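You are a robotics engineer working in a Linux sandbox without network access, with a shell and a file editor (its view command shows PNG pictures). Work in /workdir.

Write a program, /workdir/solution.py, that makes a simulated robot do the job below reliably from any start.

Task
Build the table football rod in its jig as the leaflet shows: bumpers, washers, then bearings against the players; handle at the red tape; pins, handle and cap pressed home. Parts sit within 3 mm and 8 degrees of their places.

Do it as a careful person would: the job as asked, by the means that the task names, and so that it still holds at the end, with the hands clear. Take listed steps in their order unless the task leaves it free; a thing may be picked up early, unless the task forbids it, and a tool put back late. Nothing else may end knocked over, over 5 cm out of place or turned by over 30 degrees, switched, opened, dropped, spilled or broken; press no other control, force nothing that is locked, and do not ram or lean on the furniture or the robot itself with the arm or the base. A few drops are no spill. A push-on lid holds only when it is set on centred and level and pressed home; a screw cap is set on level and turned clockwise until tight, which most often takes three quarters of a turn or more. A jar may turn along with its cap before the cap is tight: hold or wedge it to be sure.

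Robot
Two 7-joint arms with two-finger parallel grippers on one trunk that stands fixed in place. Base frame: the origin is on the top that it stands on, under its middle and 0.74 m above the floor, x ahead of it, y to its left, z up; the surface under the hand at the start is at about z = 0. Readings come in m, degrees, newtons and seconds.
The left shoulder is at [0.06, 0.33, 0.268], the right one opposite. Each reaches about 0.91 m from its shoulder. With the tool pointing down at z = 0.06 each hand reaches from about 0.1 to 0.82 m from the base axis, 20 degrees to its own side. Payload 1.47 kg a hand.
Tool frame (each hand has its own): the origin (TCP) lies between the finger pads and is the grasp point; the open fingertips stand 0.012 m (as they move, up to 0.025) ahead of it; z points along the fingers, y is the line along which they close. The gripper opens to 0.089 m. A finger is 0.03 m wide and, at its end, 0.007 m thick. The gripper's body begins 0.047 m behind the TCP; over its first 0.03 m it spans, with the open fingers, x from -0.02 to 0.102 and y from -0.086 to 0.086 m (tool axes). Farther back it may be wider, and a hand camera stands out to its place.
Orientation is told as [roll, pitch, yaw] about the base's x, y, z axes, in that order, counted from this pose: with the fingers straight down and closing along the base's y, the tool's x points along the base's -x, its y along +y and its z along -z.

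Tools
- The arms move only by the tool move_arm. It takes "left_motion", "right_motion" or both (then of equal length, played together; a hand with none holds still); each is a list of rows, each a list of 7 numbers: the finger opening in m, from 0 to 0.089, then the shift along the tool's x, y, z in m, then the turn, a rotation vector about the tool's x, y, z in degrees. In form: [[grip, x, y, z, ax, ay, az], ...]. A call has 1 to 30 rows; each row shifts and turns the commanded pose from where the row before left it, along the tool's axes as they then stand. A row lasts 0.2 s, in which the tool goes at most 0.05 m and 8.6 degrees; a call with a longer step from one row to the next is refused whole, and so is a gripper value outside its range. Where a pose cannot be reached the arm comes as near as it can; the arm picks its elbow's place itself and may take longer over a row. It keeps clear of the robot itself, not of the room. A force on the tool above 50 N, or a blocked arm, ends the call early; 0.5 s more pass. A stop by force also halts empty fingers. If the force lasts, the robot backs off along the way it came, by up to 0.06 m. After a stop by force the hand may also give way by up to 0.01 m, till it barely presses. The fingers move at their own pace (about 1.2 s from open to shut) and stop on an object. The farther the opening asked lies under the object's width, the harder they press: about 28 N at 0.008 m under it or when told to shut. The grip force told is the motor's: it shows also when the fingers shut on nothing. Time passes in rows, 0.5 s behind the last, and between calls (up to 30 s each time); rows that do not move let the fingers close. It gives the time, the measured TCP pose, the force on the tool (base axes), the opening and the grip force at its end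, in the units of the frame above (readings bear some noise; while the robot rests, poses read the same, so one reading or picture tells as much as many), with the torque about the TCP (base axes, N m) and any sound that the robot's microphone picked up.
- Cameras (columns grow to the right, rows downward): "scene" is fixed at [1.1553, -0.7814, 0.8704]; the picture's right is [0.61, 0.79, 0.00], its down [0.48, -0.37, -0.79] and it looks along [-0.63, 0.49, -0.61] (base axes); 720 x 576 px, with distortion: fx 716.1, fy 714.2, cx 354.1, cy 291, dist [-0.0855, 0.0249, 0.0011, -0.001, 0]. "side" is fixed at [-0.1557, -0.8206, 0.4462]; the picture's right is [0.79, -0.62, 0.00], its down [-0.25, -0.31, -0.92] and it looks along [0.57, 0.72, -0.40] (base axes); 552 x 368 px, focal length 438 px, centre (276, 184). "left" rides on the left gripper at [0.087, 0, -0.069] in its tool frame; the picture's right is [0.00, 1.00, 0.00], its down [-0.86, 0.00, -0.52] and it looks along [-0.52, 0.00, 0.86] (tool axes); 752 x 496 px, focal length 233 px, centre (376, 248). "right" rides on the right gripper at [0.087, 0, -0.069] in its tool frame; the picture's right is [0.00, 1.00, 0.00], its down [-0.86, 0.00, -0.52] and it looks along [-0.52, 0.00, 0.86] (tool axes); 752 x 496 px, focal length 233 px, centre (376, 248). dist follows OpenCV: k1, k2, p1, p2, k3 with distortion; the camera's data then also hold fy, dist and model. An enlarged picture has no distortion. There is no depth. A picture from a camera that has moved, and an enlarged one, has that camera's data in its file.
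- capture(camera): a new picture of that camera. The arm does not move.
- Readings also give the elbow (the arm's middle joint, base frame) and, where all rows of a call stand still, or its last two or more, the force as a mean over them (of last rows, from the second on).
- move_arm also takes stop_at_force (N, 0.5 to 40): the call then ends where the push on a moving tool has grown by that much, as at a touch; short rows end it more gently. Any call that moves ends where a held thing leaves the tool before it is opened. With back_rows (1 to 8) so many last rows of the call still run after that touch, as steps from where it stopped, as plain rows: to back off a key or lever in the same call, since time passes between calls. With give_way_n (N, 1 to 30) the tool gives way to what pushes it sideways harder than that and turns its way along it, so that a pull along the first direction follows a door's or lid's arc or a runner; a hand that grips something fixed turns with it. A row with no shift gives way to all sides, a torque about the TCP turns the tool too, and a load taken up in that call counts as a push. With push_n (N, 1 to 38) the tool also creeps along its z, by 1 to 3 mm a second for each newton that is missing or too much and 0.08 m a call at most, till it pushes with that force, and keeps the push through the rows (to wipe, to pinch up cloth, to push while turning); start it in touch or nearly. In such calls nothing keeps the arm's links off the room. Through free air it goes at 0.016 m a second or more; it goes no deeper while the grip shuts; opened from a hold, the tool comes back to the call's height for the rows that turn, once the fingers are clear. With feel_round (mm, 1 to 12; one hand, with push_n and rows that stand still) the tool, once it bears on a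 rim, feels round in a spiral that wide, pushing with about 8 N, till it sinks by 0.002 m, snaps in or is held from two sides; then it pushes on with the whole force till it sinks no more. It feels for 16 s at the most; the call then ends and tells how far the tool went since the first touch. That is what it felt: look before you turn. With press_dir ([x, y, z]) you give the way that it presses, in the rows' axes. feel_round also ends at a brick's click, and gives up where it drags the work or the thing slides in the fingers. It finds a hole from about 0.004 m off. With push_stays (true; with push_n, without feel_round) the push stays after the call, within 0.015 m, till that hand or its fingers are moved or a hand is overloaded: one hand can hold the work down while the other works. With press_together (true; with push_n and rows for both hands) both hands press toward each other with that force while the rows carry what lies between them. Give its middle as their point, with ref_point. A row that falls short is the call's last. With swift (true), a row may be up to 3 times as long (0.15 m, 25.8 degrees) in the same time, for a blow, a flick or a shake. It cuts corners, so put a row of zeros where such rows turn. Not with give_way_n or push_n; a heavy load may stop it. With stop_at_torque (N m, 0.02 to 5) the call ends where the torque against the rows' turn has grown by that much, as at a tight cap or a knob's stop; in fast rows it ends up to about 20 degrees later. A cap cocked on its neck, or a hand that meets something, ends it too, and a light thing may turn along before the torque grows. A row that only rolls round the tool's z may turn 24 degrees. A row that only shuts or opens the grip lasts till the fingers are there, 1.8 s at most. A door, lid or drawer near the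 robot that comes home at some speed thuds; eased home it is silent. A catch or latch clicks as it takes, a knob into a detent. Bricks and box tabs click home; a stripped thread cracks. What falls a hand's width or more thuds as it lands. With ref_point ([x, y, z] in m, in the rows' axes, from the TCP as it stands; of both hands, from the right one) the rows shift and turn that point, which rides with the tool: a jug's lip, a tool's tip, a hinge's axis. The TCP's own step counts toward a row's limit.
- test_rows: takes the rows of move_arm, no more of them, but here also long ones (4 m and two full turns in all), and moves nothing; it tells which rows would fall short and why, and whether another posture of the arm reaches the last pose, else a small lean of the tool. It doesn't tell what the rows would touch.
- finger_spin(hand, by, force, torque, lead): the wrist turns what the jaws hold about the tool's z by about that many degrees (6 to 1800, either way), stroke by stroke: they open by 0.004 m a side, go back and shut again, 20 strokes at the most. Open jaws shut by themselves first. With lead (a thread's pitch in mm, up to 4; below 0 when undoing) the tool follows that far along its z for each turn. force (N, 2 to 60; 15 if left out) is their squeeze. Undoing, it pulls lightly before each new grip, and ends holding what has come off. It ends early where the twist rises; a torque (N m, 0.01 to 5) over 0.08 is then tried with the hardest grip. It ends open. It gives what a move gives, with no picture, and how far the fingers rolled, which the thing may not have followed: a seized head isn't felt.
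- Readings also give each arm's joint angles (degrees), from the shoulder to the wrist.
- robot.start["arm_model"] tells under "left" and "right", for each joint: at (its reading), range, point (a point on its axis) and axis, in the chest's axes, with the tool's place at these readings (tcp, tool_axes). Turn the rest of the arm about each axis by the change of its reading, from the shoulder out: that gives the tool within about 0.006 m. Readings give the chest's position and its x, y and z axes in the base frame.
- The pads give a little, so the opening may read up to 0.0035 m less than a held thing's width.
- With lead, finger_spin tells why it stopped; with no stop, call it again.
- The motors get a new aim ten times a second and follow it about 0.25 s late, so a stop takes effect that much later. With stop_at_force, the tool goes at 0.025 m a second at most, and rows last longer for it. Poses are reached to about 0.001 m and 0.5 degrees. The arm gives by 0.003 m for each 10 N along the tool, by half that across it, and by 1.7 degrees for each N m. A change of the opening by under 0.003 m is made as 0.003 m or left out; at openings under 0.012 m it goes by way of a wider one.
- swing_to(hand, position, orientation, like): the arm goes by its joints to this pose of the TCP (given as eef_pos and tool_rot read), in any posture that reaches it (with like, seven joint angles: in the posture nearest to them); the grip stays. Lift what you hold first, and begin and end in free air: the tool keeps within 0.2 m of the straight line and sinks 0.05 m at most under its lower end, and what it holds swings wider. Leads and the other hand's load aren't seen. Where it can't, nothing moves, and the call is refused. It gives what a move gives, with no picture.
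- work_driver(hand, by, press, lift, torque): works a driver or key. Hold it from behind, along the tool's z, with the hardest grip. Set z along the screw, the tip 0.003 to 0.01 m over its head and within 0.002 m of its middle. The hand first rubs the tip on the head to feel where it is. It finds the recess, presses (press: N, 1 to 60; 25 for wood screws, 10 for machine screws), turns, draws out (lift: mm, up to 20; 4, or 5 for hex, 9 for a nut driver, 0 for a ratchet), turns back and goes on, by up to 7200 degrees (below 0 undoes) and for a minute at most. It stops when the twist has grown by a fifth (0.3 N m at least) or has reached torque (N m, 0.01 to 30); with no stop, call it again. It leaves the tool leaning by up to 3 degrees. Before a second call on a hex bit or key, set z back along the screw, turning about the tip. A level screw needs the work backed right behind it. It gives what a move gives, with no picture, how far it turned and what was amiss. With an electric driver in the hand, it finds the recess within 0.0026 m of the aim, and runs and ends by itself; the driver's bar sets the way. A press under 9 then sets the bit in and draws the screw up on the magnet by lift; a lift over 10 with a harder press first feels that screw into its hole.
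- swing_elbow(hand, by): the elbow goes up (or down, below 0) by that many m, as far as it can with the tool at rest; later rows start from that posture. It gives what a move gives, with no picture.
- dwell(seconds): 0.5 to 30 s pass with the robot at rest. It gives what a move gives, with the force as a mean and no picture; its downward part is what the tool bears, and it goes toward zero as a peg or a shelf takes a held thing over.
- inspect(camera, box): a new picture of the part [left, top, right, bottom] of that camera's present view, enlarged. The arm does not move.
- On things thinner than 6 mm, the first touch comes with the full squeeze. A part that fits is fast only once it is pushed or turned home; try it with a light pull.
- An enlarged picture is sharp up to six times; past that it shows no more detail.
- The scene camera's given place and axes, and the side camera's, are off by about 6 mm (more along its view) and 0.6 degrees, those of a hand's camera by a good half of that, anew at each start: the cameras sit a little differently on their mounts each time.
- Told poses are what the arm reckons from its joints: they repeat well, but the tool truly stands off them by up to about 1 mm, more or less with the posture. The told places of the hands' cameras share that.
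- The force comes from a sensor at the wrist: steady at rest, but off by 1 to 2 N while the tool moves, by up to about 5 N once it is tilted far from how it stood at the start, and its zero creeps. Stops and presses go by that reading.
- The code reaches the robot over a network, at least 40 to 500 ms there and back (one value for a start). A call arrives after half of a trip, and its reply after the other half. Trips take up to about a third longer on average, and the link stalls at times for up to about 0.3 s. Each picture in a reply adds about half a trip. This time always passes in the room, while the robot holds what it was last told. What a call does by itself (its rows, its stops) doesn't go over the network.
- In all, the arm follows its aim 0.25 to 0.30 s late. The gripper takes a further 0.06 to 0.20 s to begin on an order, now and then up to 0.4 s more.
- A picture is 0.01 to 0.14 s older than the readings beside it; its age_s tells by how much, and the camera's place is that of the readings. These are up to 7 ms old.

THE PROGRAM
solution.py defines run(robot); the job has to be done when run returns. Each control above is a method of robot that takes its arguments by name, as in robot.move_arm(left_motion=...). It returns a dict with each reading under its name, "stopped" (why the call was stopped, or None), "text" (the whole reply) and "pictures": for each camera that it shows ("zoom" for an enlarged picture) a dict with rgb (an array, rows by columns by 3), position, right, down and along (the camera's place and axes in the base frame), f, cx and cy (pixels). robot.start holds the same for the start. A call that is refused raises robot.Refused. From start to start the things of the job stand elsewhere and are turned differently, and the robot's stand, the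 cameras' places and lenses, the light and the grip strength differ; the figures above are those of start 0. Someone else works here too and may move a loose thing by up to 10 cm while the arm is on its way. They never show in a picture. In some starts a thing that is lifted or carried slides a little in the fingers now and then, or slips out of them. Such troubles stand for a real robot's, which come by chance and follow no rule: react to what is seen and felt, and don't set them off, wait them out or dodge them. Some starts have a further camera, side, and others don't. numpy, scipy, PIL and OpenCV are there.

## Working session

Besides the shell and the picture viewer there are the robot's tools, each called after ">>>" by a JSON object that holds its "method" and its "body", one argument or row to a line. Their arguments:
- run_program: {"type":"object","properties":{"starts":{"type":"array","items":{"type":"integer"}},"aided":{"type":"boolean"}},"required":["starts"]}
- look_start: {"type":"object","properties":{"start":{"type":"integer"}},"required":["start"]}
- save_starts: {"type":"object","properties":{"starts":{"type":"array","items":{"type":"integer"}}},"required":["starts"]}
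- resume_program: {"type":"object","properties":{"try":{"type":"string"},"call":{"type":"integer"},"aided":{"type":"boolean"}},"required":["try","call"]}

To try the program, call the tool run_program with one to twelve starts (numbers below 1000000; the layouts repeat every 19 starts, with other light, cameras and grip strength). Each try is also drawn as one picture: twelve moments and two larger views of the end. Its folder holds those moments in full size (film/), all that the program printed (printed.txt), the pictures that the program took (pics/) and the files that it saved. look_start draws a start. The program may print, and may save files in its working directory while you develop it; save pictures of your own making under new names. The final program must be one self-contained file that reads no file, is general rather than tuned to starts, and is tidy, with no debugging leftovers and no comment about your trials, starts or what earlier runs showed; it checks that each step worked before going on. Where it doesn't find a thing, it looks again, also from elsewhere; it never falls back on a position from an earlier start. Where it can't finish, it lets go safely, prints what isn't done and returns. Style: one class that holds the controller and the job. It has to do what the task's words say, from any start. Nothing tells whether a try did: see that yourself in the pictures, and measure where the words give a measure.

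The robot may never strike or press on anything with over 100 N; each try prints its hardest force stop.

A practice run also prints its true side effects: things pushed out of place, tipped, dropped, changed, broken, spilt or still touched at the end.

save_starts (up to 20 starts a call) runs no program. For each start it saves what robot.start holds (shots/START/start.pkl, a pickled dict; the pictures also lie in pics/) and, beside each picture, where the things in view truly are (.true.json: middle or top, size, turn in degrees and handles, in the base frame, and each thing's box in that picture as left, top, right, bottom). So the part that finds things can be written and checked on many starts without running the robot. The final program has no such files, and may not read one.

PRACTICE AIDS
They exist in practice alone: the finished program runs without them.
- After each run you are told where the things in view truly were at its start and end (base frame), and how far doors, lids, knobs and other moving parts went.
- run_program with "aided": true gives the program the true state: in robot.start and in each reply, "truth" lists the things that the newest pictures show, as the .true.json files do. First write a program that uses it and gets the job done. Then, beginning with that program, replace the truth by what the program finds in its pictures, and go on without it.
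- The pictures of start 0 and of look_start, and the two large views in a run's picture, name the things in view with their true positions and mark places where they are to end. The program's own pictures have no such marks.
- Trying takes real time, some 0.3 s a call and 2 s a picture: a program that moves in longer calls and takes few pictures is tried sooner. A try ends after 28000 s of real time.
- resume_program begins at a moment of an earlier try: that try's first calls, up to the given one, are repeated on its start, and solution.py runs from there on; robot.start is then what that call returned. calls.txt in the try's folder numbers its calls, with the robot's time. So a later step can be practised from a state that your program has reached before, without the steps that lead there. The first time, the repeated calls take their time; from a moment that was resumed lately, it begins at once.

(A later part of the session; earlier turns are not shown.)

```bash
cd /workdir && cat src/f_job.py
```

```text
    # ------------------------------------------------------------------ players, rod and chests

    def station(self, index, height):
        """The pose over one of the jig's three pockets."""
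        return self.all_of("jig")[0].pose @ frame([0.0, STATIONS[index] * MM, height])

    def fitted_at(self, kind, index):
        return min((thing for thing in self.all_of(kind) if thing.fitted),
                   key=lambda thing: np.linalg.norm(spot(thing.pose) - spot(self.station(index, ROD_HEIGHT))))

    def sits(self, hand, thing, goal):
        """Whether a thing that the hand has just let go of is seen to sit at its goal."""
        thing.pose = goal
        if not self.confirm(hand, thing, (2, 2, 0.5, 1.5, 1.5, 2), 0.0045):
            return False
        thing.fitted = not apart(thing.pose, goal, 0.0028, 6.0)
        return thing.fitted

    def fit_player(self, index):
        goal = self.station(index, PLAYER_FLOOR)
        hand, player, _ = self.fetch(self.loose("player"), goal[None])
        self.carry(hand, shifted(goal, Z * HOVER))
        for aside, ahead in PECKS[:5]:
            self.bring(hand, goal @ frame(np.array([-ahead, aside, 9.0]) * MM))
            if 0.0025 < self.feel_down(hand, goal) < 0.007:
                self.play({hand: self.still(hand, 2)}, push_n=6.0, feel_round=3.0, press_dir=(-self.aim[hand][2, :3]).tolist())
            if spot(self.held_pose(hand))[2] < PLAYER_FLOOR + 0.0018:
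                self.release(hand, 0.052)
                return self.sits(hand, player, goal)
            self.shift(hand, Z * 0.006)
            if self.look_in_hand(hand) is None:
                break
        self.shift(hand, Z * HOVER)
        self.put_aside(hand)
        return False

    def groove_line(self, rod):
        """The rod's pose in the players' grooves, with its holes up and over theirs."""
        points = np.array([spot(self.fitted_at("player", index).pose) for index in range(3)])
        along = (points[2] - points[0]) * np.sign((points[2] - points[0]) @ axis(rod.pose, 0))
        return frame([*points.mean(0)[:2], ROD_HEIGHT], turn(Z, heading(along)))

    def make_room(self):
        """Moves loose parts aside that the players or the rod would shut in."""
        movers = [(player, self.station(index, PLAYER_FLOOR)) for index, player in enumerate(self.all_of("player")) if not player.fitted]
        movers += [(self.all_of("rod")[0], self.station(1, ROD_HEIGHT) @ frame(axes=turn(Z, 90.0)))]
        for thing in self.all_of("chest") + self.all_of("pin"):
            if abs(placed(inverse(self.station(1, 0.0)), spot(thing.pose))[0]) < 0.16:
                marks = []
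                for state in (movers, [(mover, mover.pose) for mover, _ in movers]):
                    for mover, pose in state:
                        mover.pose = pose
                    marks.append(self.marks(thing, self.grasps(thing), [thing.pose], 0.005).max(initial=0.0))
                later, now = marks
                if later < min(0.4, 0.8 * now) or max(later, now) < TIGHT:
                    self.fetch([thing], *self.goals(thing.kind, 1), aside=True)
        return True

    def clear_ends(self):
        """Pushes the dish a little aside if its ball stands where the parts have to pass onto the rod."""
        line = inverse(self.groove_line(self.all_of("rod")[0]))

        def intrusion(point):
            along, aside, _ = placed(line, point)
            return min(0.05 - abs(aside), ROD_END + (0.064 if along > 0 else 0.135) - abs(along))

        for dish in self.all_of("dish"):
            if intrusion(spot(dish.pose)) > -0.008:
                for view in self.overlook(spot(dish.pose), 0.19, 0.13):
                    self.measure(view, dish, (4, 4, 0, 0, 0, 8), (0.0, -12.0, 12.0))
            if intrusion(spot(dish.pose)) > 0.0:
                pushes = [turn(Z, yaw) @ axis(dish.pose, 0) * way for yaw in range(0, 360, 90)
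                          for way in np.arange(0.008, 0.037, 0.004)]
                pushes.sort(key=lambda push: 5 * max(intrusion(spot(dish.pose) + push), -0.002) + np.linalg.norm(push))
                for push in pushes:
                    if intrusion(spot(dish.pose) + push) < intrusion(spot(dish.pose)) and self.can_slide(dish, push):
                        plan = self.plan_shove(dish, push)
                        if plan.mark > 0:
                            self.shove(dish, plan)
                            break
        return True

    def rod_grasps(self, rod, goal):
        """A grasp for each hand that suits the rod's place and its goal."""
        options = {}
        for hand in HANDS:
            end, ways = SIDE[hand] * np.sign(axis(rod.pose, 0)[1]), []
            for along, side, roll in product(np.arange(0.06, 0.39, 0.015), (0.0, 180.0), (0.0, -20.0, 20.0)):
                axes = attitude(side, 0.0, roll)
                pose = frame(X * end * along - axes[:, 2] * (tip_reach(0.015) - 0.007), axes)
                room = along - 0.06 * (axes[0, 0] * end < 0)
                ways.append(SimpleNamespace(pose=pose, width=0.015, room=room, demerit=abs(roll) / 150 + abs(room - 0.24)))
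            marks = self.marks(rod, ways, [rod.pose, goal], 0.014)[HANDS.index(hand)].min(0)
            options[hand] = list(zip(marks, ways))
        pairs = [(min(left[0], right[0]) + 0.1 * (left[0] + right[0]), left[1].pose, right[1].pose)
                 for left in options["left"] for right in options["right"] if left[1].room + right[1].room > 0.2]
        mark, *grasps = max(pairs, key=lambda pair: pair[0])
        if mark <= 0:
            raise Trouble("the rod is out of reach")
        return dict(zip(HANDS, grasps))

    def measure_rod(self, rod, points):
        """Corrects the rod's place along its axis and its roll by its tape and holes."""
        views = []
        for point in points:
            for view in self.overlook(point, 0.17, 0.13, yaws=(90.0, 270.0), slants=(15.0, 0.0, 30.0)):
                views.append(view)
                for player in self.all_of("player"):
                    if np.linalg.norm(spot(player.pose) - point) < 0.03:
                        self.measure(view, player, (1.5, 1.5, 0.2, 0.5, 0.5, 1.5), reach=0.003)
        if rod.fitted:
            line = self.groove_line(rod)
            rod.pose = shifted(line, axis(line, 0) * ((spot(rod.pose) - spot(line)) @ axis(line, 0)))
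        results = []
        for roll, slide in product((0.0, -20.0, 20.0), (0.0, -0.004, 0.004)):
            pose = rod.pose @ frame(X * slide, turn(X, roll))
            scenery = self.pieces([rod]) + [(pose, part) for part in DRAWINGS["rod"] if part.solid]
            spread = (3, 0.2, 0.2, 10, 0, 0.05) if rod.fitted else (3, 0.7, 0.2, 10, 0, 0.1)
            results.append(fit(views, "markings", pose, spread, scenery, level_axes(pose)))
        pose, mark = max(results, key=lambda result: result[1])
        if mark > FAIR:
            rod.pose = pose
        return mark > FAIR

    def lay_rod(self):
        rod = self.all_of("rod")[0]
        if not rod.fitted and not self.measure_rod(rod, placed(rod.pose, [X * -0.355, X * -0.17, X * 0.17])):
            self.find_again(rod)
            return False
        goal = self.groove_line(rod)
        grasps = self.rod_grasps(rod, goal)
        for hand in HANDS:
            self.park(hand)
        self.grip_both(0.029)
        for hand in HANDS:
            self.travel(hand, shifted(rod.pose @ grasps[hand], Z * HOVER))
        for hand in HANDS:
            self.settle(hand, shifted(rod.pose @ grasps[hand], Z * 0.02))
            self.shift(hand, -Z * 0.02, step=0.005, stop_at_force=6.0)
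            self.settle(hand, rod.pose @ grasps[hand])
        self.grip_both(0.007)
        self.held = {hand: (rod, grasps[hand]) for hand in HANDS}
        height = ROD_HEIGHT + (0.008 if rod.fitted else 0.034)
        self.shift_both(Z * (height - spot(rod.pose)[2]), step=0.01)
        self.move_all({hand: shifted(goal, Z * (height - ROD_HEIGHT)) @ grasps[hand] for hand in HANDS}, step=0.015)
        self.shift_both(Z * (ROD_HEIGHT + 0.008 - height), step=0.01, rest=2)
        for _ in range(3):
            self.shift_both(np.mean([spot(goal) - spot(self.held_pose(hand)) for hand in HANDS], 0) * [0.6, 0.6, 0.0])
        self.shift_both(-Z * 0.010, step=0.001, rest=1, stop_at_force=3.0)
        self.held = {hand: None for hand in HANDS}
        self.grip_both(0.029)
        self.shift_both(Z * HOVER)
        rod.pose, rod.fitted = goal, True
        if not self.measure_rod(rod, [spot(self.station(index, ROD_HEIGHT)) for index in (2, 1, 0)]):
            return False
        goal = self.groove_line(rod)
        return not apart(rod.pose, goal, 0.0008, 5.0)

    def hole(self, index):
        """The place of the rod's hole at a station, on its axis."""
        rod = self.all_of("rod")[0]
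        if not rod.fitted:
            return spot(self.station(index, ROD_HEIGHT))
        holes = placed(rod.pose, np.outer(STATIONS, X) * MM)
        return holes[np.linalg.norm(holes - spot(self.station(index, ROD_HEIGHT)), axis=1).argmin()]

    def goals(self, kind, index):
        """The poses in which a chest or a pin is held at a station, and the things that it may touch there."""
        if kind == "chest":
            goal = frame([*self.hole(index)[:2], ROD_HEIGHT], self.station(index, 0.0)[:3, :3])
            return goal[None], self.all_of("rod") + self.all_of("player")
        upright = turn(Z, np.arange(0.0, 360.0, 15.0)) @ turn(Y, 90.0)
        return frame([*self.hole(index)[:2], CHEST_TOP + 0.028], upright), ()

    def fit_chest(self, index):
        """The chest comes down on the player's neck, clear of the shorts, and from there slides in between."""
        hand, chest, goal = self.fetch(self.loose("chest"), *self.goals("chest", index))
        self.carry(hand, shifted(goal, Z * HOVER))
        for toward_head in (0.0015, 0.003, 0.0008):
            self.bring(hand, goal @ frame([toward_head, 0.0, 0.014]))
            above = self.feel_down(hand, goal)
            for toward_feet in (0.0002, 0.001, 0.002):
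                if 0.0025 < above < 0.0078:
                    off = spot(goal @ frame(-X * toward_feet)) - spot(self.held_pose(hand))
                    self.shift(hand, off * [1, 1, 0] + Z * 0.0005, rest=1)
                    above = self.feel_down(hand, goal, 4.0)
            if above <= 0.0025:
                self.ease_off(hand)
                self.release(hand, 0.04)
                return self.sits(hand, chest, goal)
            self.shift(hand, Z * 0.006)
        self.shift(hand, Z * HOVER)
        self.put_aside(hand)
        return False

    # ------------------------------------------------------------------ pins

    def set_pin(self, index):
        """Takes a pin and starts it in the holes of a chest and the rod. Returns it, or None if it did not go in."""
        chest = self.fitted_at("chest", index)
        hand, pin, goal = self.fetch(self.loose("pin"), *self.goals("pin", index))
        self.carry(hand, self.held_pose(hand))
        height = CHEST_TOP + DRAWINGS["pin"][1].high[0]
        ahead = unit(axis(goal @ self.held[hand][1], 2) * [1, 1, 0])
        along = axis(self.all_of("rod")[0].pose, 0)

        def depth():
            return height - spot(self.held_pose(hand))[2]

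        for forward, sideways in PECKS[:5]:
            over = frame([*spot(chest.pose)[:2], height + 0.04], goal[:3, :3])
            view = self.carry(hand, over, spot(chest.pose) + Z * 0.014)
            self.measure(view, chest, (1.5, 3, 0.3, 0.5, 0.5, 1.0), reach=0.012)
            touching = frame([*placed(chest.pose, Z * 0.014)[:2], height], goal[:3, :3])
            self.bring(hand, shifted(touching, Z * 0.006 + (ahead * forward + np.cross(Z, ahead) * sideways) * MM))
            self.feel_down(hand, shifted(touching, -Z * 0.012))
            for slide in (0.0, 0.0012, -0.0012, 0.0024, -0.0024):
                if 0.004 < depth() < 0.008:
                    self.shift(hand, Z * 0.002)
                    self.shift(hand, along * (slide + (self.hole(index) - spot(self.held_pose(hand))) @ along), step=0.003)
                    self.feel_down(hand, shifted(touching, -Z * 0.012))
            if depth() >= 0.008:
                self.shift(hand, -Z * (0.018 - depth()), step=0.001, stop_at_force=10.0)
                self.release(hand, 0.024)
                pin.pose = frame(spot(pin.pose), goal[:3, :3])
                return pin
            self.shift(hand, Z * (depth() + 0.02), step=0.005)
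        self.put_aside(hand)
        return None

    def press_pin(self, pin, force):
        """Presses on a pin's head with the shut fingers. Returns the hand, and how proud the pin stays."""
        home = frame([*spot(pin.pose)[:2], CHEST_TOP + 0.004], pin.pose[:3, :3])
        tools = frame(spot(home) + Z * (0.004 + tip_reach(0.0)), np.array([attitude(yaw) for yaw in range(0, 360, 45)]))
        hand, tool, _ = self.handiest([tools, shifted(tools, Z * HOVER)], 0.0, [pin])
        self.park(OTHER[hand])
        self.set_grip(hand, 0.0)
        self.travel(hand, shifted(tool, Z * HOVER))
        self.settle(hand, shifted(tool, Z * (spot(pin.pose)[2] - spot(home)[2] + 0.012)))
        self.move(hand, shifted(tool, Z * 0.003), step=0.002, rest=2, stop_at_force=4.0)
        proud = self.press({hand: tool}, {hand: -Z}, force)[hand]
        pin.pose = shifted(home, Z * proud)
        self.shift(hand, Z * (HOVER - 0.01))
        return hand, proud

    def fit_pin(self, index):
        """Starts a pin, unless one stands in this chest already, and presses it home."""
        standing = [pin for pin in self.all_of("pin") if np.linalg.norm((spot(pin.pose) - self.hole(index))[:2]) < 0.01
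                    and axis(pin.pose, 0)[2] < -0.9]
        pin = standing[0] if standing else self.set_pin(index)
        if pin is None:
            return False
        snaps = self.snaps
        hand, proud = self.press_pin(pin, PRESS)
        self.set_grip(hand, 0.04)
        if proud < -0.003:
            self.find_again(pin)
            return False
        pin.fitted = self.confirm(hand, pin, (2, 2, 0.3, 0, 0, 0), 0.006) and (self.snaps > snaps or proud < 0.0015)
        return pin.fitted

    # ------------------------------------------------------------------ parts that go over the rod's ends

    def on_rod(self, end, distance):
        """The pose on the rod's axis at a distance toward an end, with x inward and z up."""
        rod = self.all_of("rod")[0].pose
        return frame(placed(rod, X * end * distance), turn(Z, heading(-end * axis(rod, 0))))

    def along_rod(self, end, pose):
        return end * placed(inverse(self.all_of("rod")[0].pose), spot(pose))[0]

    def thread(self, kind, end):
        """Takes a part and sets it onto an end of the rod. Returns the part, or None if it did not go on."""
        rod, half = self.all_of("rod")[0], half_length(kind)
        rolls = frame(axes=turn(X, np.append(np.arange(0.0, 360.0, 30.0), [-15.0, 15.0])))
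        if kind not in ONE_WAY:
            rolls = np.concatenate([rolls, rolls @ END_FOR_END])
        before = rod.pose
        hand, thing, goal = self.fetch(self.loose(kind), self.on_rod(end, ROD_END + half + 0.004) @ rolls)
        view = self.carry(hand, shifted(goal, Z * HOVER), placed(rod.pose, X * end * (ROD_END - 0.03)))
        self.measure_end(view, rod)
        goal = rod.pose @ inverse(before) @ goal
        inward = axis(self.on_rod(end, 0.0), 0)
        self.bring(hand, shifted(goal, Z * 0.025 - inward * 0.004))

        def depth():
            return ROD_END + half - self.along_rod(end, self.held_pose(hand))

        for up, aside in PECKS:
            self.bring(hand, shifted(goal, (np.cross(Z, inward) * aside + Z * up) * MM))
            self.shift(hand, inward * 0.016, step=0.001, stop_at_force=6.0)
            if depth() > 0.007:
                break
            self.shift(hand, -inward * (depth() + 0.004), step=0.004)
        entered = depth() > 0.007
        if not entered or self.look_in_hand(hand) is None:
            self.shift(hand, -inward * (depth() + 0.008), step=0.004)
            self.shift(hand, Z * HOVER)
            self.put_aside(hand)
            if not entered and kind in ONE_WAY:
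                thing.pose = thing.pose @ END_FOR_END
            return None
        self.shift(hand, inward * (THREAD[kind] - depth()), step=0.003, stop_at_force=6.0)
        self.release(hand, self.width(hand) + 0.012)
        thing.pose, thing.fitted = self.on_rod(end, self.along_rod(end, thing.pose)), True
        return thing if self.confirm(hand, thing, ON_ROD) else None

    def measure_end(self, view, rod):
        """Corrects the rod's pose, within the play of the pockets, by the bright band on one of its ends."""
        pose, mark = fit([view], "gleam", rod.pose, (0, 0.5, 0, 0, 0, 0.25), self.in_the_way(rod), level_axes(rod.pose), 0.004)
        if mark > FAIR:
            rod.pose = pose

    def push_home(self, things, ends, force):
        """Pushes the parts at the rod's two ends onto their seats with the fingers' edges, both at once so that
        the rod stays put. Returns how far short of their seats they stay together."""
        opening, depth = (0.0, 0.014) if force == PRESS else (0.021, 0.009)
        forks = np.array([frame(axes=turn(X, roll)) @ frame(Z * (tip_reach(opening) - depth), attitude(yaw))
                          for roll in (0.0, -10.0, 10.0, -18.0, 18.0) for yaw in (0.0, 180.0)])
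        starts, goals, ways = {}, {}, {}
        for hand, thing in things.items():
            reach = half_length(thing.kind) + FINGER_EDGE
            first, last = self.along_rod(ends[hand], thing.pose) + reach + 0.008, SEATS[thing.kind] + reach
            stages = [self.on_rod(ends[hand], distance) @ forks for distance in np.linspace(first, last + 0.008, 5)]
            starts[hand] = self.handiest(stages, opening, [thing] + self.all_of("rod"), [hand])[1]
            ways[hand] = axis(self.on_rod(ends[hand], 0.0), 0)
            goals[hand] = shifted(starts[hand], ways[hand] * (first - last))
        self.grip_both(opening)
        for hand in sorted(HANDS, key=lambda hand: SIDE[hand] * spot(self.pose(hand))[1]):
            back = -axis(starts[hand], 2)
            self.travel(hand, shifted(starts[hand], back * HOVER))
            self.settle(hand, shifted(starts[hand], back * 0.03))
            self.move(hand, starts[hand], step=0.005, stop_at_force=4.0)
            self.settle(hand, starts[hand])
        self.move_all({hand: shifted(goals[hand], -ways[hand] * 0.004) for hand in HANDS}, step=0.01, rest=2, stop_at_force=5.0)
        short = self.press(goals, ways, force, 2)
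        self.move_all({hand: shifted(self.aim[hand], -axis(goals[hand], 2) * HOVER) for hand in HANDS})
        for hand, thing in things.items():
            thing.pose = self.on_rod(ends[hand], SEATS[thing.kind] + max(short[hand], 0.0))
        return sum(short.values())

    def threaded(self, kind, end):
        return next((thing for thing in self.all_of(kind) if thing.fitted and self.along_rod(end, thing.pose) > 0), None)

    def fit_pair(self, at_tape, opposite):
        """Sets a part onto each end of the rod, unless it is on already, and pushes both home."""
        things, ends = {}, {}
        for kind, end in ((at_tape, -1), (opposite, 1)):
            hand = HANDS[int(end * axis(self.all_of("rod")[0].pose, 0)[1] < 0)]
            things[hand], ends[hand] = self.threaded(kind, end) or self.thread(kind, end), end
            if things[hand] is None:
                return False
        short = self.push_home(things, ends, PRESS if at_tape == "handle" else 4.0)
        self.grip_both(0.05)
        return all([self.confirm(hand, thing, ON_ROD) for hand, thing in things.items()]) and short < 0.0025

    def check_bearings(self):
        """Whether the bearings have stayed against the players. If not, they and the ends are pushed home again."""
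        gap = 0.0
        for end in (-1, 1):
            bearing = self.threaded("bearing", end)
            if not (self.confirm(self.visit(spot(bearing.pose), 0.17), bearing, ON_ROD) or bearing.fitted):
                raise Trouble("a bearing has come off the rod")
            gap += self.along_rod(end, bearing.pose) - SEATS["bearing"]
        if gap > 0.003:
            self.fit_pair("bearing", "bearing")
            self.fit_pair("handle", "cap")
        return gap <= 0.003

    # ------------------------------------------------------------------ the job

    def steps(self):
        """The leaflet's steps: what each is called, its method and the method's arguments."""
        steps = [("room for the players", self.make_room)]
        steps += [(f"player {index + 1}", self.fit_player, index) for index in range(3)]
        steps += [("room at the ends", self.clear_ends), ("room for the rod", self.make_room), ("rod", self.lay_rod)]
        steps += [(f"chest {index + 1}", self.fit_chest, index) for index in range(3)]
        steps += [(f"pin {index + 1}", self.fit_pin, index) for index in range(3)]
        steps += [(kind + "s", self.fit_pair, kind, kind) for kind in ("bumper", "washer", "bearing")]
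        return steps + [("handle and cap", self.fit_pair, "handle", "cap"), ("last look", self.check_bearings)]

    def insist(self, name, step, *arguments):
        """Does a step, and does it again where its check fails, an arm is blocked or its part gets lost."""
        lost = None
        for _ in range(8):
            try:
                if lost or all(self.held.values()):
                    self.let_go()
                if lost:
                    self.find_again(lost)
                lost = None
                for hand in filter(self.held.get, HANDS):
                    self.put_aside(hand)
                if step(*arguments):
                    return
            except Blocked:
                continue
            except Lost as loss:
                lost = loss.args[0]
        raise Trouble(f"{name} did not pass its check")

    def let_go(self):
        """Sets down what the hands hold and lifts them clear."""
        for hand in HANDS:
            if self.held[hand]:
                self.shift(hand, -Z * spot(self.pose(hand))[2], step=0.005, stop_at_force=3.0)
        for hand in HANDS:
            if self.held[hand] or spot(self.pose(hand))[2] < 0.12:
                self.release(hand, min(MAX_OPENING, self.width(hand) + 0.014))

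    def build(self):
        steps = self.steps()
        try:
            self.take_stock()
            while steps:
                self.insist(*steps[0])
                steps.pop(0)
            if self.snaps < PUSH_FITS:
                print(f"All parts are on their seats and pressed, but {self.snaps} of {PUSH_FITS} push fits were heard to snap.")
        except (Trouble, Lost, Blocked, self.robot.Refused) as trouble:
            print(f"Stopped: {trouble}. Not done: " + ", ".join(step[0] for step in steps))
            self.let_go()
        for hand in HANDS:
            with suppress(Blocked, Lost):
                self.park(hand)
```

```bash
cd /workdir && cat t49.py; cat off.py; cat dev_a.py; tail -30 runs/086_start340/log.txt
```

```text
exec(open('off.py').read())
b=ckpt('runs/086_start340/end.pkl')
for t in b.things: print(t.name,(spot(t.pose)*1e3).round().tolist(),round(heading(axis(t.pose,0))),end='; ')
print(len(b.setbacks))
# offline: a builder on a saved start
import glob,pickle,time,sys
for _f in sorted(glob.glob('/workdir/src/[a-y]_*.py')): _src=globals().get('_src','')+open(_f).read()
exec(compile(_src,'/workdir/solution.py','exec'))
np.set_printoptions(precision=4,suppress=True,linewidth=160)
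def builder(s=0): return RodBuilder(SimpleNamespace(start=pickle.load(open(f'/workdir/shots/{s}/start.pkl','rb'))))
def ckpt(path,cls=None):
    start,d,n=pickle.load(open(path,'rb')); cls=cls or RodBuilder; b=cls.__new__(cls); b.setbacks=[]; b.__dict__.update(d); b.walls=[(p,piece(q.colour,q.corners*1e3)) for p,q in b.walls]; b.table=np.pad(b.table,((0,0),((860-b.table.shape[1])//2,)*2)); b.robot=SimpleNamespace(start=start); return b
from PIL import Image
def overlay(view,items,size=None,crop=None):
    im=np.clip(view.smooth,0,255).astype(np.uint8).copy(); k=2; im=cv2.resize(im,None,fx=k,fy=k,interpolation=cv2.INTER_CUBIC); allp=[]
    for it in items:
        kind,pose=it[:2]; e=outline(view,kind,pose,it[2] if len(it)>2 else ())
        if not len(e.points): continue
        p=(project(view,placed(pose,e.points))+.5)*k-.5; allp.append(p)
        for q in p: cv2.circle(im,tuple(np.round(q*8).astype(int)),12,(0,255,0),-1,cv2.LINE_AA,3)
    if crop and allp:
        p=np.concatenate(allp); c=(p.min(0)+p.max(0))/2; r=(p.max(0)-p.min(0)).max()*crop/2+10
        im=cv2.warpAffine(im,np.array([[200/r,0,200-c[0]*200/r],[0,200/r,200-c[1]*200/r]]),(400,400),flags=cv2.INTER_AREA)
    return im
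def sheet(ims,cols,w,name='m0',labels=None):
    h=int(max(i.shape[0]*w/i.shape[1] for i in ims)); M=np.zeros((h*((len(ims)+cols-1)//cols),w*cols,3),np.uint8)
    for j,i in enumerate(ims):
        i=cv2.resize(i,(w,int(i.shape[0]*w/i.shape[1])),interpolation=cv2.INTER_AREA)
        if labels: cv2.putText(i,str(labels[j]),(3,14),0,.45,(0,255,255),1,cv2.LINE_AA)
        M[h*(j//cols):h*(j//cols)+i.shape[0],w*(j%cols):w*(j%cols+1)]=i
    Image.fromarray(M).save(f'/workdir/pics/{name}.png')
def unslim(d):
    v=make_view(dict(rgb=d['rgb'],f=d['f'],cx=d['centre'][0]+.5,cy=d['centre'][1]+.5),d['pose'],[(d['tool'],p) for p in finger_pieces(d['width'])],d['hand']); return v
def data(s):
    D=pickle.load(open(glob.glob(f'/workdir/runs/01[09]_start{s}/data.pkl')[0],'rb'))
    if 'tiles' in D:
        c=[t for t in D['truth'] if t['name']=='player rod'][0]['centre'][1]
        return [make_view(p,told_pose(p),[],h) for i,(h,p) in enumerate(D['tiles']) if i%3!=1],[make_view(p,told_pose(p),[],h) for h,p in D['cal']],c
    return [unslim(d) for d in D['survey']],[unslim(d) for d in D['cal']],D['c']
SETS=(1,6,16,105,106,111,20,14,4,37)
def vload(run,n):
    d=pickle.load(open(glob.glob(f'/workdir/runs/{run}*/v{n:03d}.pkl')[0],'rb')); d['rgb']=cv2.imdecode(d['rgb'],1); v=unslim(d); v.d=d; v.n=n; return v
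def fits_of(run):
    out=[]; f=open(glob.glob(f'/workdir/runs/{run}*/fits.pkl')[0],'rb')
    while True:
        try: out.append(pickle.load(f))
        except EOFError: return out
def big(v,kind,pose,r=0.022,at=None,gamma=.6,cut=0,draw=True):
    c=placed(pose,extent(kind)[0] if at is None else at); m=project(v,c); R=v.f*r/depth_of(v,c); k=300/R
    A=np.array([[k,0,300-m[0]*k],[0,k,300-m[1]*k]]); im=cv2.warpAffine(v.d['rgb'],A,(600,600),flags=cv2.INTER_CUBIC); im=(255*(im/255.)**gamma).astype(np.uint8)
    for part in DRAWINGS[kind]*draw:
        if depth_of(v,placed(pose,part.corners)).min()<.02: continue
        p=project(v,placed(pose,part.corners))@A[:,:2].T+A[:,2]; h=cv2.convexHull((p*16).astype(np.int32)); cv2.polylines(im,[h],True,(0,255,0),1,cv2.LINE_AA,4)
    return im[:,cut:600-cut]
# dev: records pictures, fits and steps
_mv,_fit=make_view,fit
PEEK=();TRU=()
REC=SimpleNamespace(n=0,b=None,quiet=0,mark=0)
def make_view(picture,pose,hidden,hand=None):
    v=_mv(picture,pose,hidden,hand); v.rgb=picture['rgb']; return v
def fit(views,kind,pose,spread,scenery=(),axes=np.eye(3),reach=0.003):
    p,m=_fit(views,kind,pose,spread,scenery,axes,reach)
    if not REC.quiet and kind!='screw':
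        d=inverse(frame(spot(pose),axes))@p@inverse(pose)@frame(spot(pose),axes)
        REC.b.robot.log('   fit',kind,'v%s'%[v.n for v in views],'m%.2f'%m,(spot(p)*1e3).round(1).tolist(),'h%.1f'%heading(axis(p,0)),'d',(spot(d)*1e3).round(1).tolist(),Rotation.from_matrix(d[:3,:3]).as_rotvec(degrees=True).round(1).tolist())
        for v in views: pickle.dump((v.n,kind,pose,p,m,spread,[(a,b.colour,b.corners,b.solid) for a,b in scenery] if 0 else None),open('fits.pkl','ab'))
    return p,m
_hunt=hunt
def hunt(*a):
    r=_hunt(*a); REC.mark=r[1]; return r
class Dev(RodBuilder):
    def enlarge(s,hand,box):
        REC.b=s; v=RodBuilder.enlarge(s,hand,box); s.count=v.n=getattr(s,'count',0)+1
        pickle.dump(dict(rgb=cv2.imencode('.png',v.rgb)[1],f=v.f,centre=v.centre,pose=v.pose,hand=hand,tool=s.pose(hand),width=s.width(hand),things=[(t.name,t.kind,t.pose) for t in s.things],held={h:x and (x[0].name,x[1]) for h,x in s.held.items()}),open('v%03d.pkl'%v.n,'wb'))
        s.robot.log('   pic',v.n); return v
    def detect(s,views,kind,*a):
        REC.quiet=1; r=RodBuilder.detect(s,views,kind,*a); REC.quiet=0
        s.robot.log('  DETECT',kind,[((spot(p)*1e3).round().astype(int).tolist(),round(heading(axis(p,0))),round(m,2)) for m,p in r]); return r
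    def look_in_hand(s,hand,toward=None):
        g=s.held[hand][1]; k=s.held[hand][0].kind; v=RodBuilder.look_in_hand(s,hand,toward); d=inverse(s.held[hand][1])@g
        s.robot.log('  INHAND',k,'ok' if v else 'SLID',(spot(inverse(s.held[hand][1]))-spot(inverse(g))).round(4)*1e3,round(angle_between(d,np.eye(4)),1)); return v
    def find_again(s,thing):
        was=spot(thing.pose); RodBuilder.find_again(s,thing); s.robot.log('  FOUND',thing.name,(was*1e3).round(),'->',(spot(thing.pose)*1e3).round(),'upright'*int(upright(thing.pose)))
    def look_round(s,thing,place,reach):
        REC.quiet=1; n=getattr(s,'count',0); r=RodBuilder.look_round(s,thing,place,reach); REC.quiet=0
        s.robot.log('  ROUND',thing.name,(place*1e3).round(),reach,'v%d-%d'%(n+1,s.count),r,'m%.2f'%REC.mark,*([(spot(thing.pose)*1e3).round(1),'h%.0f x%.0f z%.0f'%(heading(axis(thing.pose,0)),slope(axis(thing.pose,0)),slope(axis(thing.pose,2)))] if r else []))
        dump(s,'ck_round%d'%s.count); return r
    def plan(s,thing,*a,**k):
        p=RodBuilder.plan(s,thing,*a,**k)
        if not hasattr(p,'way'): return p
        s.robot.log('  PLAN',thing.name,p.hand,'direct' if p.direct else 'via %s'%(spot(p.goal)*1e3).round(),'%.2f'%p.mark,'w%.0f dem%.2f'%(p.way.width*1e3,p.way.demerit),'pinch'*p.way.slanted,'tilt%.0f'%(90-slope(axis(p.goal,2)))); return p
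    def shove(s,thing,plan):
        s.robot.log('  SHOVE',thing.name,plan.hand,(plan.push*1e3).round(),'%.2f'%plan.mark); RodBuilder.shove(s,thing,plan)
    def peek(s,point,span=0.09,hand=None,cams=('scene','side')):
        for c in cams:
            P=s.robot.start['pictures'].get(c)
            if P is None: continue
            v=SimpleNamespace(f=P['f'],centre=np.array([P['cx'],P['cy']]),pose=told_pose(P)); m=project(v,point); h=max(P['rgb'].shape[1]/12,v.f*span/2/depth_of(v,point)); hh=np.array([h,h*.8])
            m=np.clip(m,hh,np.array(P['rgb'].shape[1::-1])-hh)
            im=s.robot.inspect(camera=c,box=[int(x) for x in (*(m-hh),*(m+hh))])['pictures']['zoom']['rgb']; cv2.imwrite('k%04d_%s.png'%(s.robot.n,c),im[...,::-1])
        if hand: im=s.snap(hand,point,0.06).rgb; cv2.imwrite('k%04d_%s.png'%(s.robot.n,hand),im[...,::-1])
    def feel_down(s,hand,goal,force=3.0):
        kind=s.held[hand][0].kind; r=RodBuilder.feel_down(s,hand,goal,force); s.robot.log('   above %.1f'%(r*1e3))
        if kind in PEEK and spot(goal)[2]>0.04: s.peek(spot(goal)-Z*.018,hand=hand)
        return r
    def insist(s,name,step,*a):
        REC.b=s; dump(s,'ck_'+name.replace(' ','_'))
        if name==getattr(s,'until',None): raise SystemExit
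        def logged(*a):
            try: r=step(*a)
            except (Lost,Blocked) as e: s.robot.log('STEP',name,type(e).__name__); print(name,type(e).__name__); raise
            s.robot.log('STEP',name,r,'snaps',s.snaps)
            if TRU: tru(s,*TRU)
            if not r: print(name,'again')
            return r
        RodBuilder.insist(s,name,logged,*a)
def fresh(robot,until=None):
    b=Dev(Proxy(robot,robot.start)); REC.b=b; b.until=until
    try: b.build()
    except SystemExit: pass
    dump(b,'end')
def again(robot,run,name,until=None,ck=None):
    b=restore(Dev,robot,glob.glob(f'/workdir/runs/{run}*/ck_{ck or name}.pkl')[0]); REC.b=b; b.until=until; b.take_stock=lambda:None
    if run=='020':
        for k in ('cap','handle'):
            t=b.all_of(k)[0]; p=t.pose; t.pose=LIES[k]; b.update(t,p)
    steps=b.steps(); names=[s[0].replace(' ','_') for s in steps]; b.steps=lambda: steps[names.index(name):]
    try: b.build()
    except SystemExit: pass
    dump(b,'end')
import glob
def raw(robot,run,name,n=0):
    b=restore(Dev,robot,glob.glob(f'/workdir/runs/{run}*/ck_{name}.pkl')[0]); REC.b=b; b.state=robot.start; b.robot.n=n
    for h in HANDS: b.aim[h]=b.pose(h); b.held[h]=None; b.opening[h]=max(0.0,b.width(h))
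    return b
def tru(b,*names):
    r=b.robot.r.capture(camera='scene'); t=r.get('truth'); t=t if isinstance(t,list) else [x for v in t.values() for x in (v if isinstance(v,list) else [v])]
    b.robot.log('TRUTH',*[(x['name'],x['centre'],x.get('yaw'),x.get('tilt')) for x in t if isinstance(x,dict) and any(n in x.get('name','') for n in names)])
def auto(robot,*cands):
    def gap(c):
        d=pickle.load(open(glob.glob(f'/workdir/runs/{c[0]}*/ck_{c[1]}.pkl')[0],'rb'))[1]['state']
        return sum(np.linalg.norm(np.subtract(d[h+'_eef_pos'],robot.start[h+'_eef_pos'])) for h in HANDS)+abs(d['time']-robot.start['time'])/1e3
    return min(cands,key=gap)
_route=Dev.route
def _r(s,hand,goal):
    try: return _route(s,hand,goal)
    except Blocked: s.robot.log('  NOROUTE',hand,goal.round()); raise
Dev.route=_r
264 476s swing<travel<visit<overlook<measure_rod  R p[255.9, -392.9, 107.3] r[-9.3, -5.2, -149.6] F[-0.5, 0.3, -0.4] w52.1/0 q[-17, -36, -3, 168, 0, 58, -49]  
265 479s swing<travel<visit<overlook<measure_rod  R p[256.6, -270.5, 106.9] r[9.2, -5.0, 149.7] F[-0.4, 0.3, -0.5] w52.1/0 q[21, -37, -2, 168, -4, 58, 52]  
266 482s swing<travel<visit<overlook<measure_rod  R p[188.7, -168.1, 107.2] r[0.0, 11.8, 90.1] F[-0.2, 0.3, -0.7] w52.1/0 q[55, -37, 3, 169, -5, 58, 150]  
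267 483s play<travel<visit<overlook<measure_rod  R p[188.6, -168.4, 106.8] r[0.1, 11.9, 90.1] F[-0.2, 0.1, -0.5] w52.1/0   
268 inspect right enlarge<enlarge<snap<overlook<measure_rod
   pic 35
269 486s swing<travel<park<visit<overlook  R p[297.1, -276.2, 158.6] r[6.2, 5.2, 99.9] F[-0.4, 0.5, -0.7] w52.1/0 q[13, -37, 4, 160, -3, 64, 97]  
270 488s swing<travel<park<visit<overlook  R p[304.4, -452.5, 213.5] r[3.9, -1.0, 109.5] F[-0.4, 0.3, -0.4] w52.1/0 q[-26, -36, 1, 151, -2, 69, 46]  
271 490s swing<travel<park<visit<overlook  R p[179.2, -600.6, 270.7] r[0.0, -0.2, 120.0] F[-0.1, 0.3, -0.5] w52.1/0 q[-66, -36, 0, 142, 0, 75, -6]  
272 491s play<travel<park<visit<overlook  R p[179.3, -600.6, 270.6] r[0.1, -0.3, 120.0] F[-0.1, 0.3, -0.4] w52.1/0   
273 494s swing<travel<visit<overlook<measure_rod  L p[345.1, 447.2, 219.1] r[0.7, 0.1, -110.4] F[0.1, 0.2, -0.2] w52.1/0 q[-23, -32, 0, 148, 1, 64, 47]  
274 496s swing<travel<visit<overlook<measure_rod  L p[349.8, 217.5, 169.0] r[1.4, -1.2, -100.5] F[0.0, 0.2, -0.1] w52.1/0 q[20, -29, 0, 154, 2, 53, 99]  
275 498s swing<travel<visit<overlook<measure_rod  L p[190.8, 55.8, 122.1] r[0.0, -2.9, -90.0] F[0.1, 0.2, 0.1] w52.1/0 q[64, -26, 0, 161, 2, 42, 153]  
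276 499s play<travel<visit<overlook<measure_rod  L p[191.1, 55.8, 122.3] r[-0.1, -3.0, -90.0] F[0.2, 0.1, 0.0] w52.1/0   
277 inspect left enlarge<enlarge<snap<overlook<measure_rod
   pic 36
   fit markings v[34, 35, 36] m0.80 [189.6, -68.9, 22.0] h89.8 d [-0.7, 0.2, -0.0] [-10.6, 0.0, 0.1]
   fit markings v[34, 35, 36] m0.80 [189.6, -68.9, 22.0] h89.8 d [3.3, 0.2, -0.0] [-10.4, 0.0, 0.1]
   fit markings v[34, 35, 36] m0.39 [189.7, -64.9, 22.0] h89.8 d [-0.7, 0.1, -0.0] [-11.2, 0.0, 0.1]
   fit markings v[34, 35, 36] m0.81 [189.7, -68.9, 22.0] h89.8 d [-0.7, 0.1, -0.0] [2.7, -0.0, 0.0]
   fit markings v[34, 35, 36] m0.78 [189.5, -68.9, 22.0] h89.8 d [3.3, 0.3, -0.0] [4.7, -0.0, 0.1]
   fit markings v[34, 35, 36] m0.40 [190.0, -64.3, 22.0] h89.8 d [-0.0, -0.2, -0.0] [-5.8, 0.0, 0.0]
   fit markings v[34, 35, 36] m0.75 [190.1, -68.9, 22.0] h89.8 d [-0.6, -0.3, -0.0] [12.6, -0.0, -0.0]
   fit markings v[34, 35, 36] m0.75 [190.1, -68.9, 22.0] h89.8 d [3.4, -0.3, -0.0] [12.8, -0.0, -0.0]
   fit markings v[34, 35, 36] m0.42 [190.1, -65.0, 22.0] h89.7 d [-0.8, -0.3, -0.0] [13.4, -0.0, -0.0]
278 504s swing<travel<park<build<fresh  L p[350.6, 218.8, 169.3] r[1.3, -1.4, -99.9] F[0.0, 0.1, 0.0] w52.1/0 q[20, -29, 0, 154, 2, 53, 99]  
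279 506s swing<travel<park<build<fresh  L p[345.0, 448.0, 219.6] r[1.1, -0.1, -110.1] F[0.3, 0.1, 0.0] w52.1/0 q[-23, -32, 0, 148, 1, 64, 47]  
280 508s swing<travel<park<build<fresh  L p[180.4, 600.7, 270.4] r[-0.1, 0.1, -119.8] F[0.2, 0.1, -0.4] w52.1/0 q[-66, -36, 0, 142, 0, 74, -6]  
281 509s play<travel<park<build<fresh  L p[180.5, 600.3, 270.5] r[-0.2, 0.1, -119.9] F[0.1, 0.1, -0.1] w52.1/0   
CHECKPOINT end 281
```

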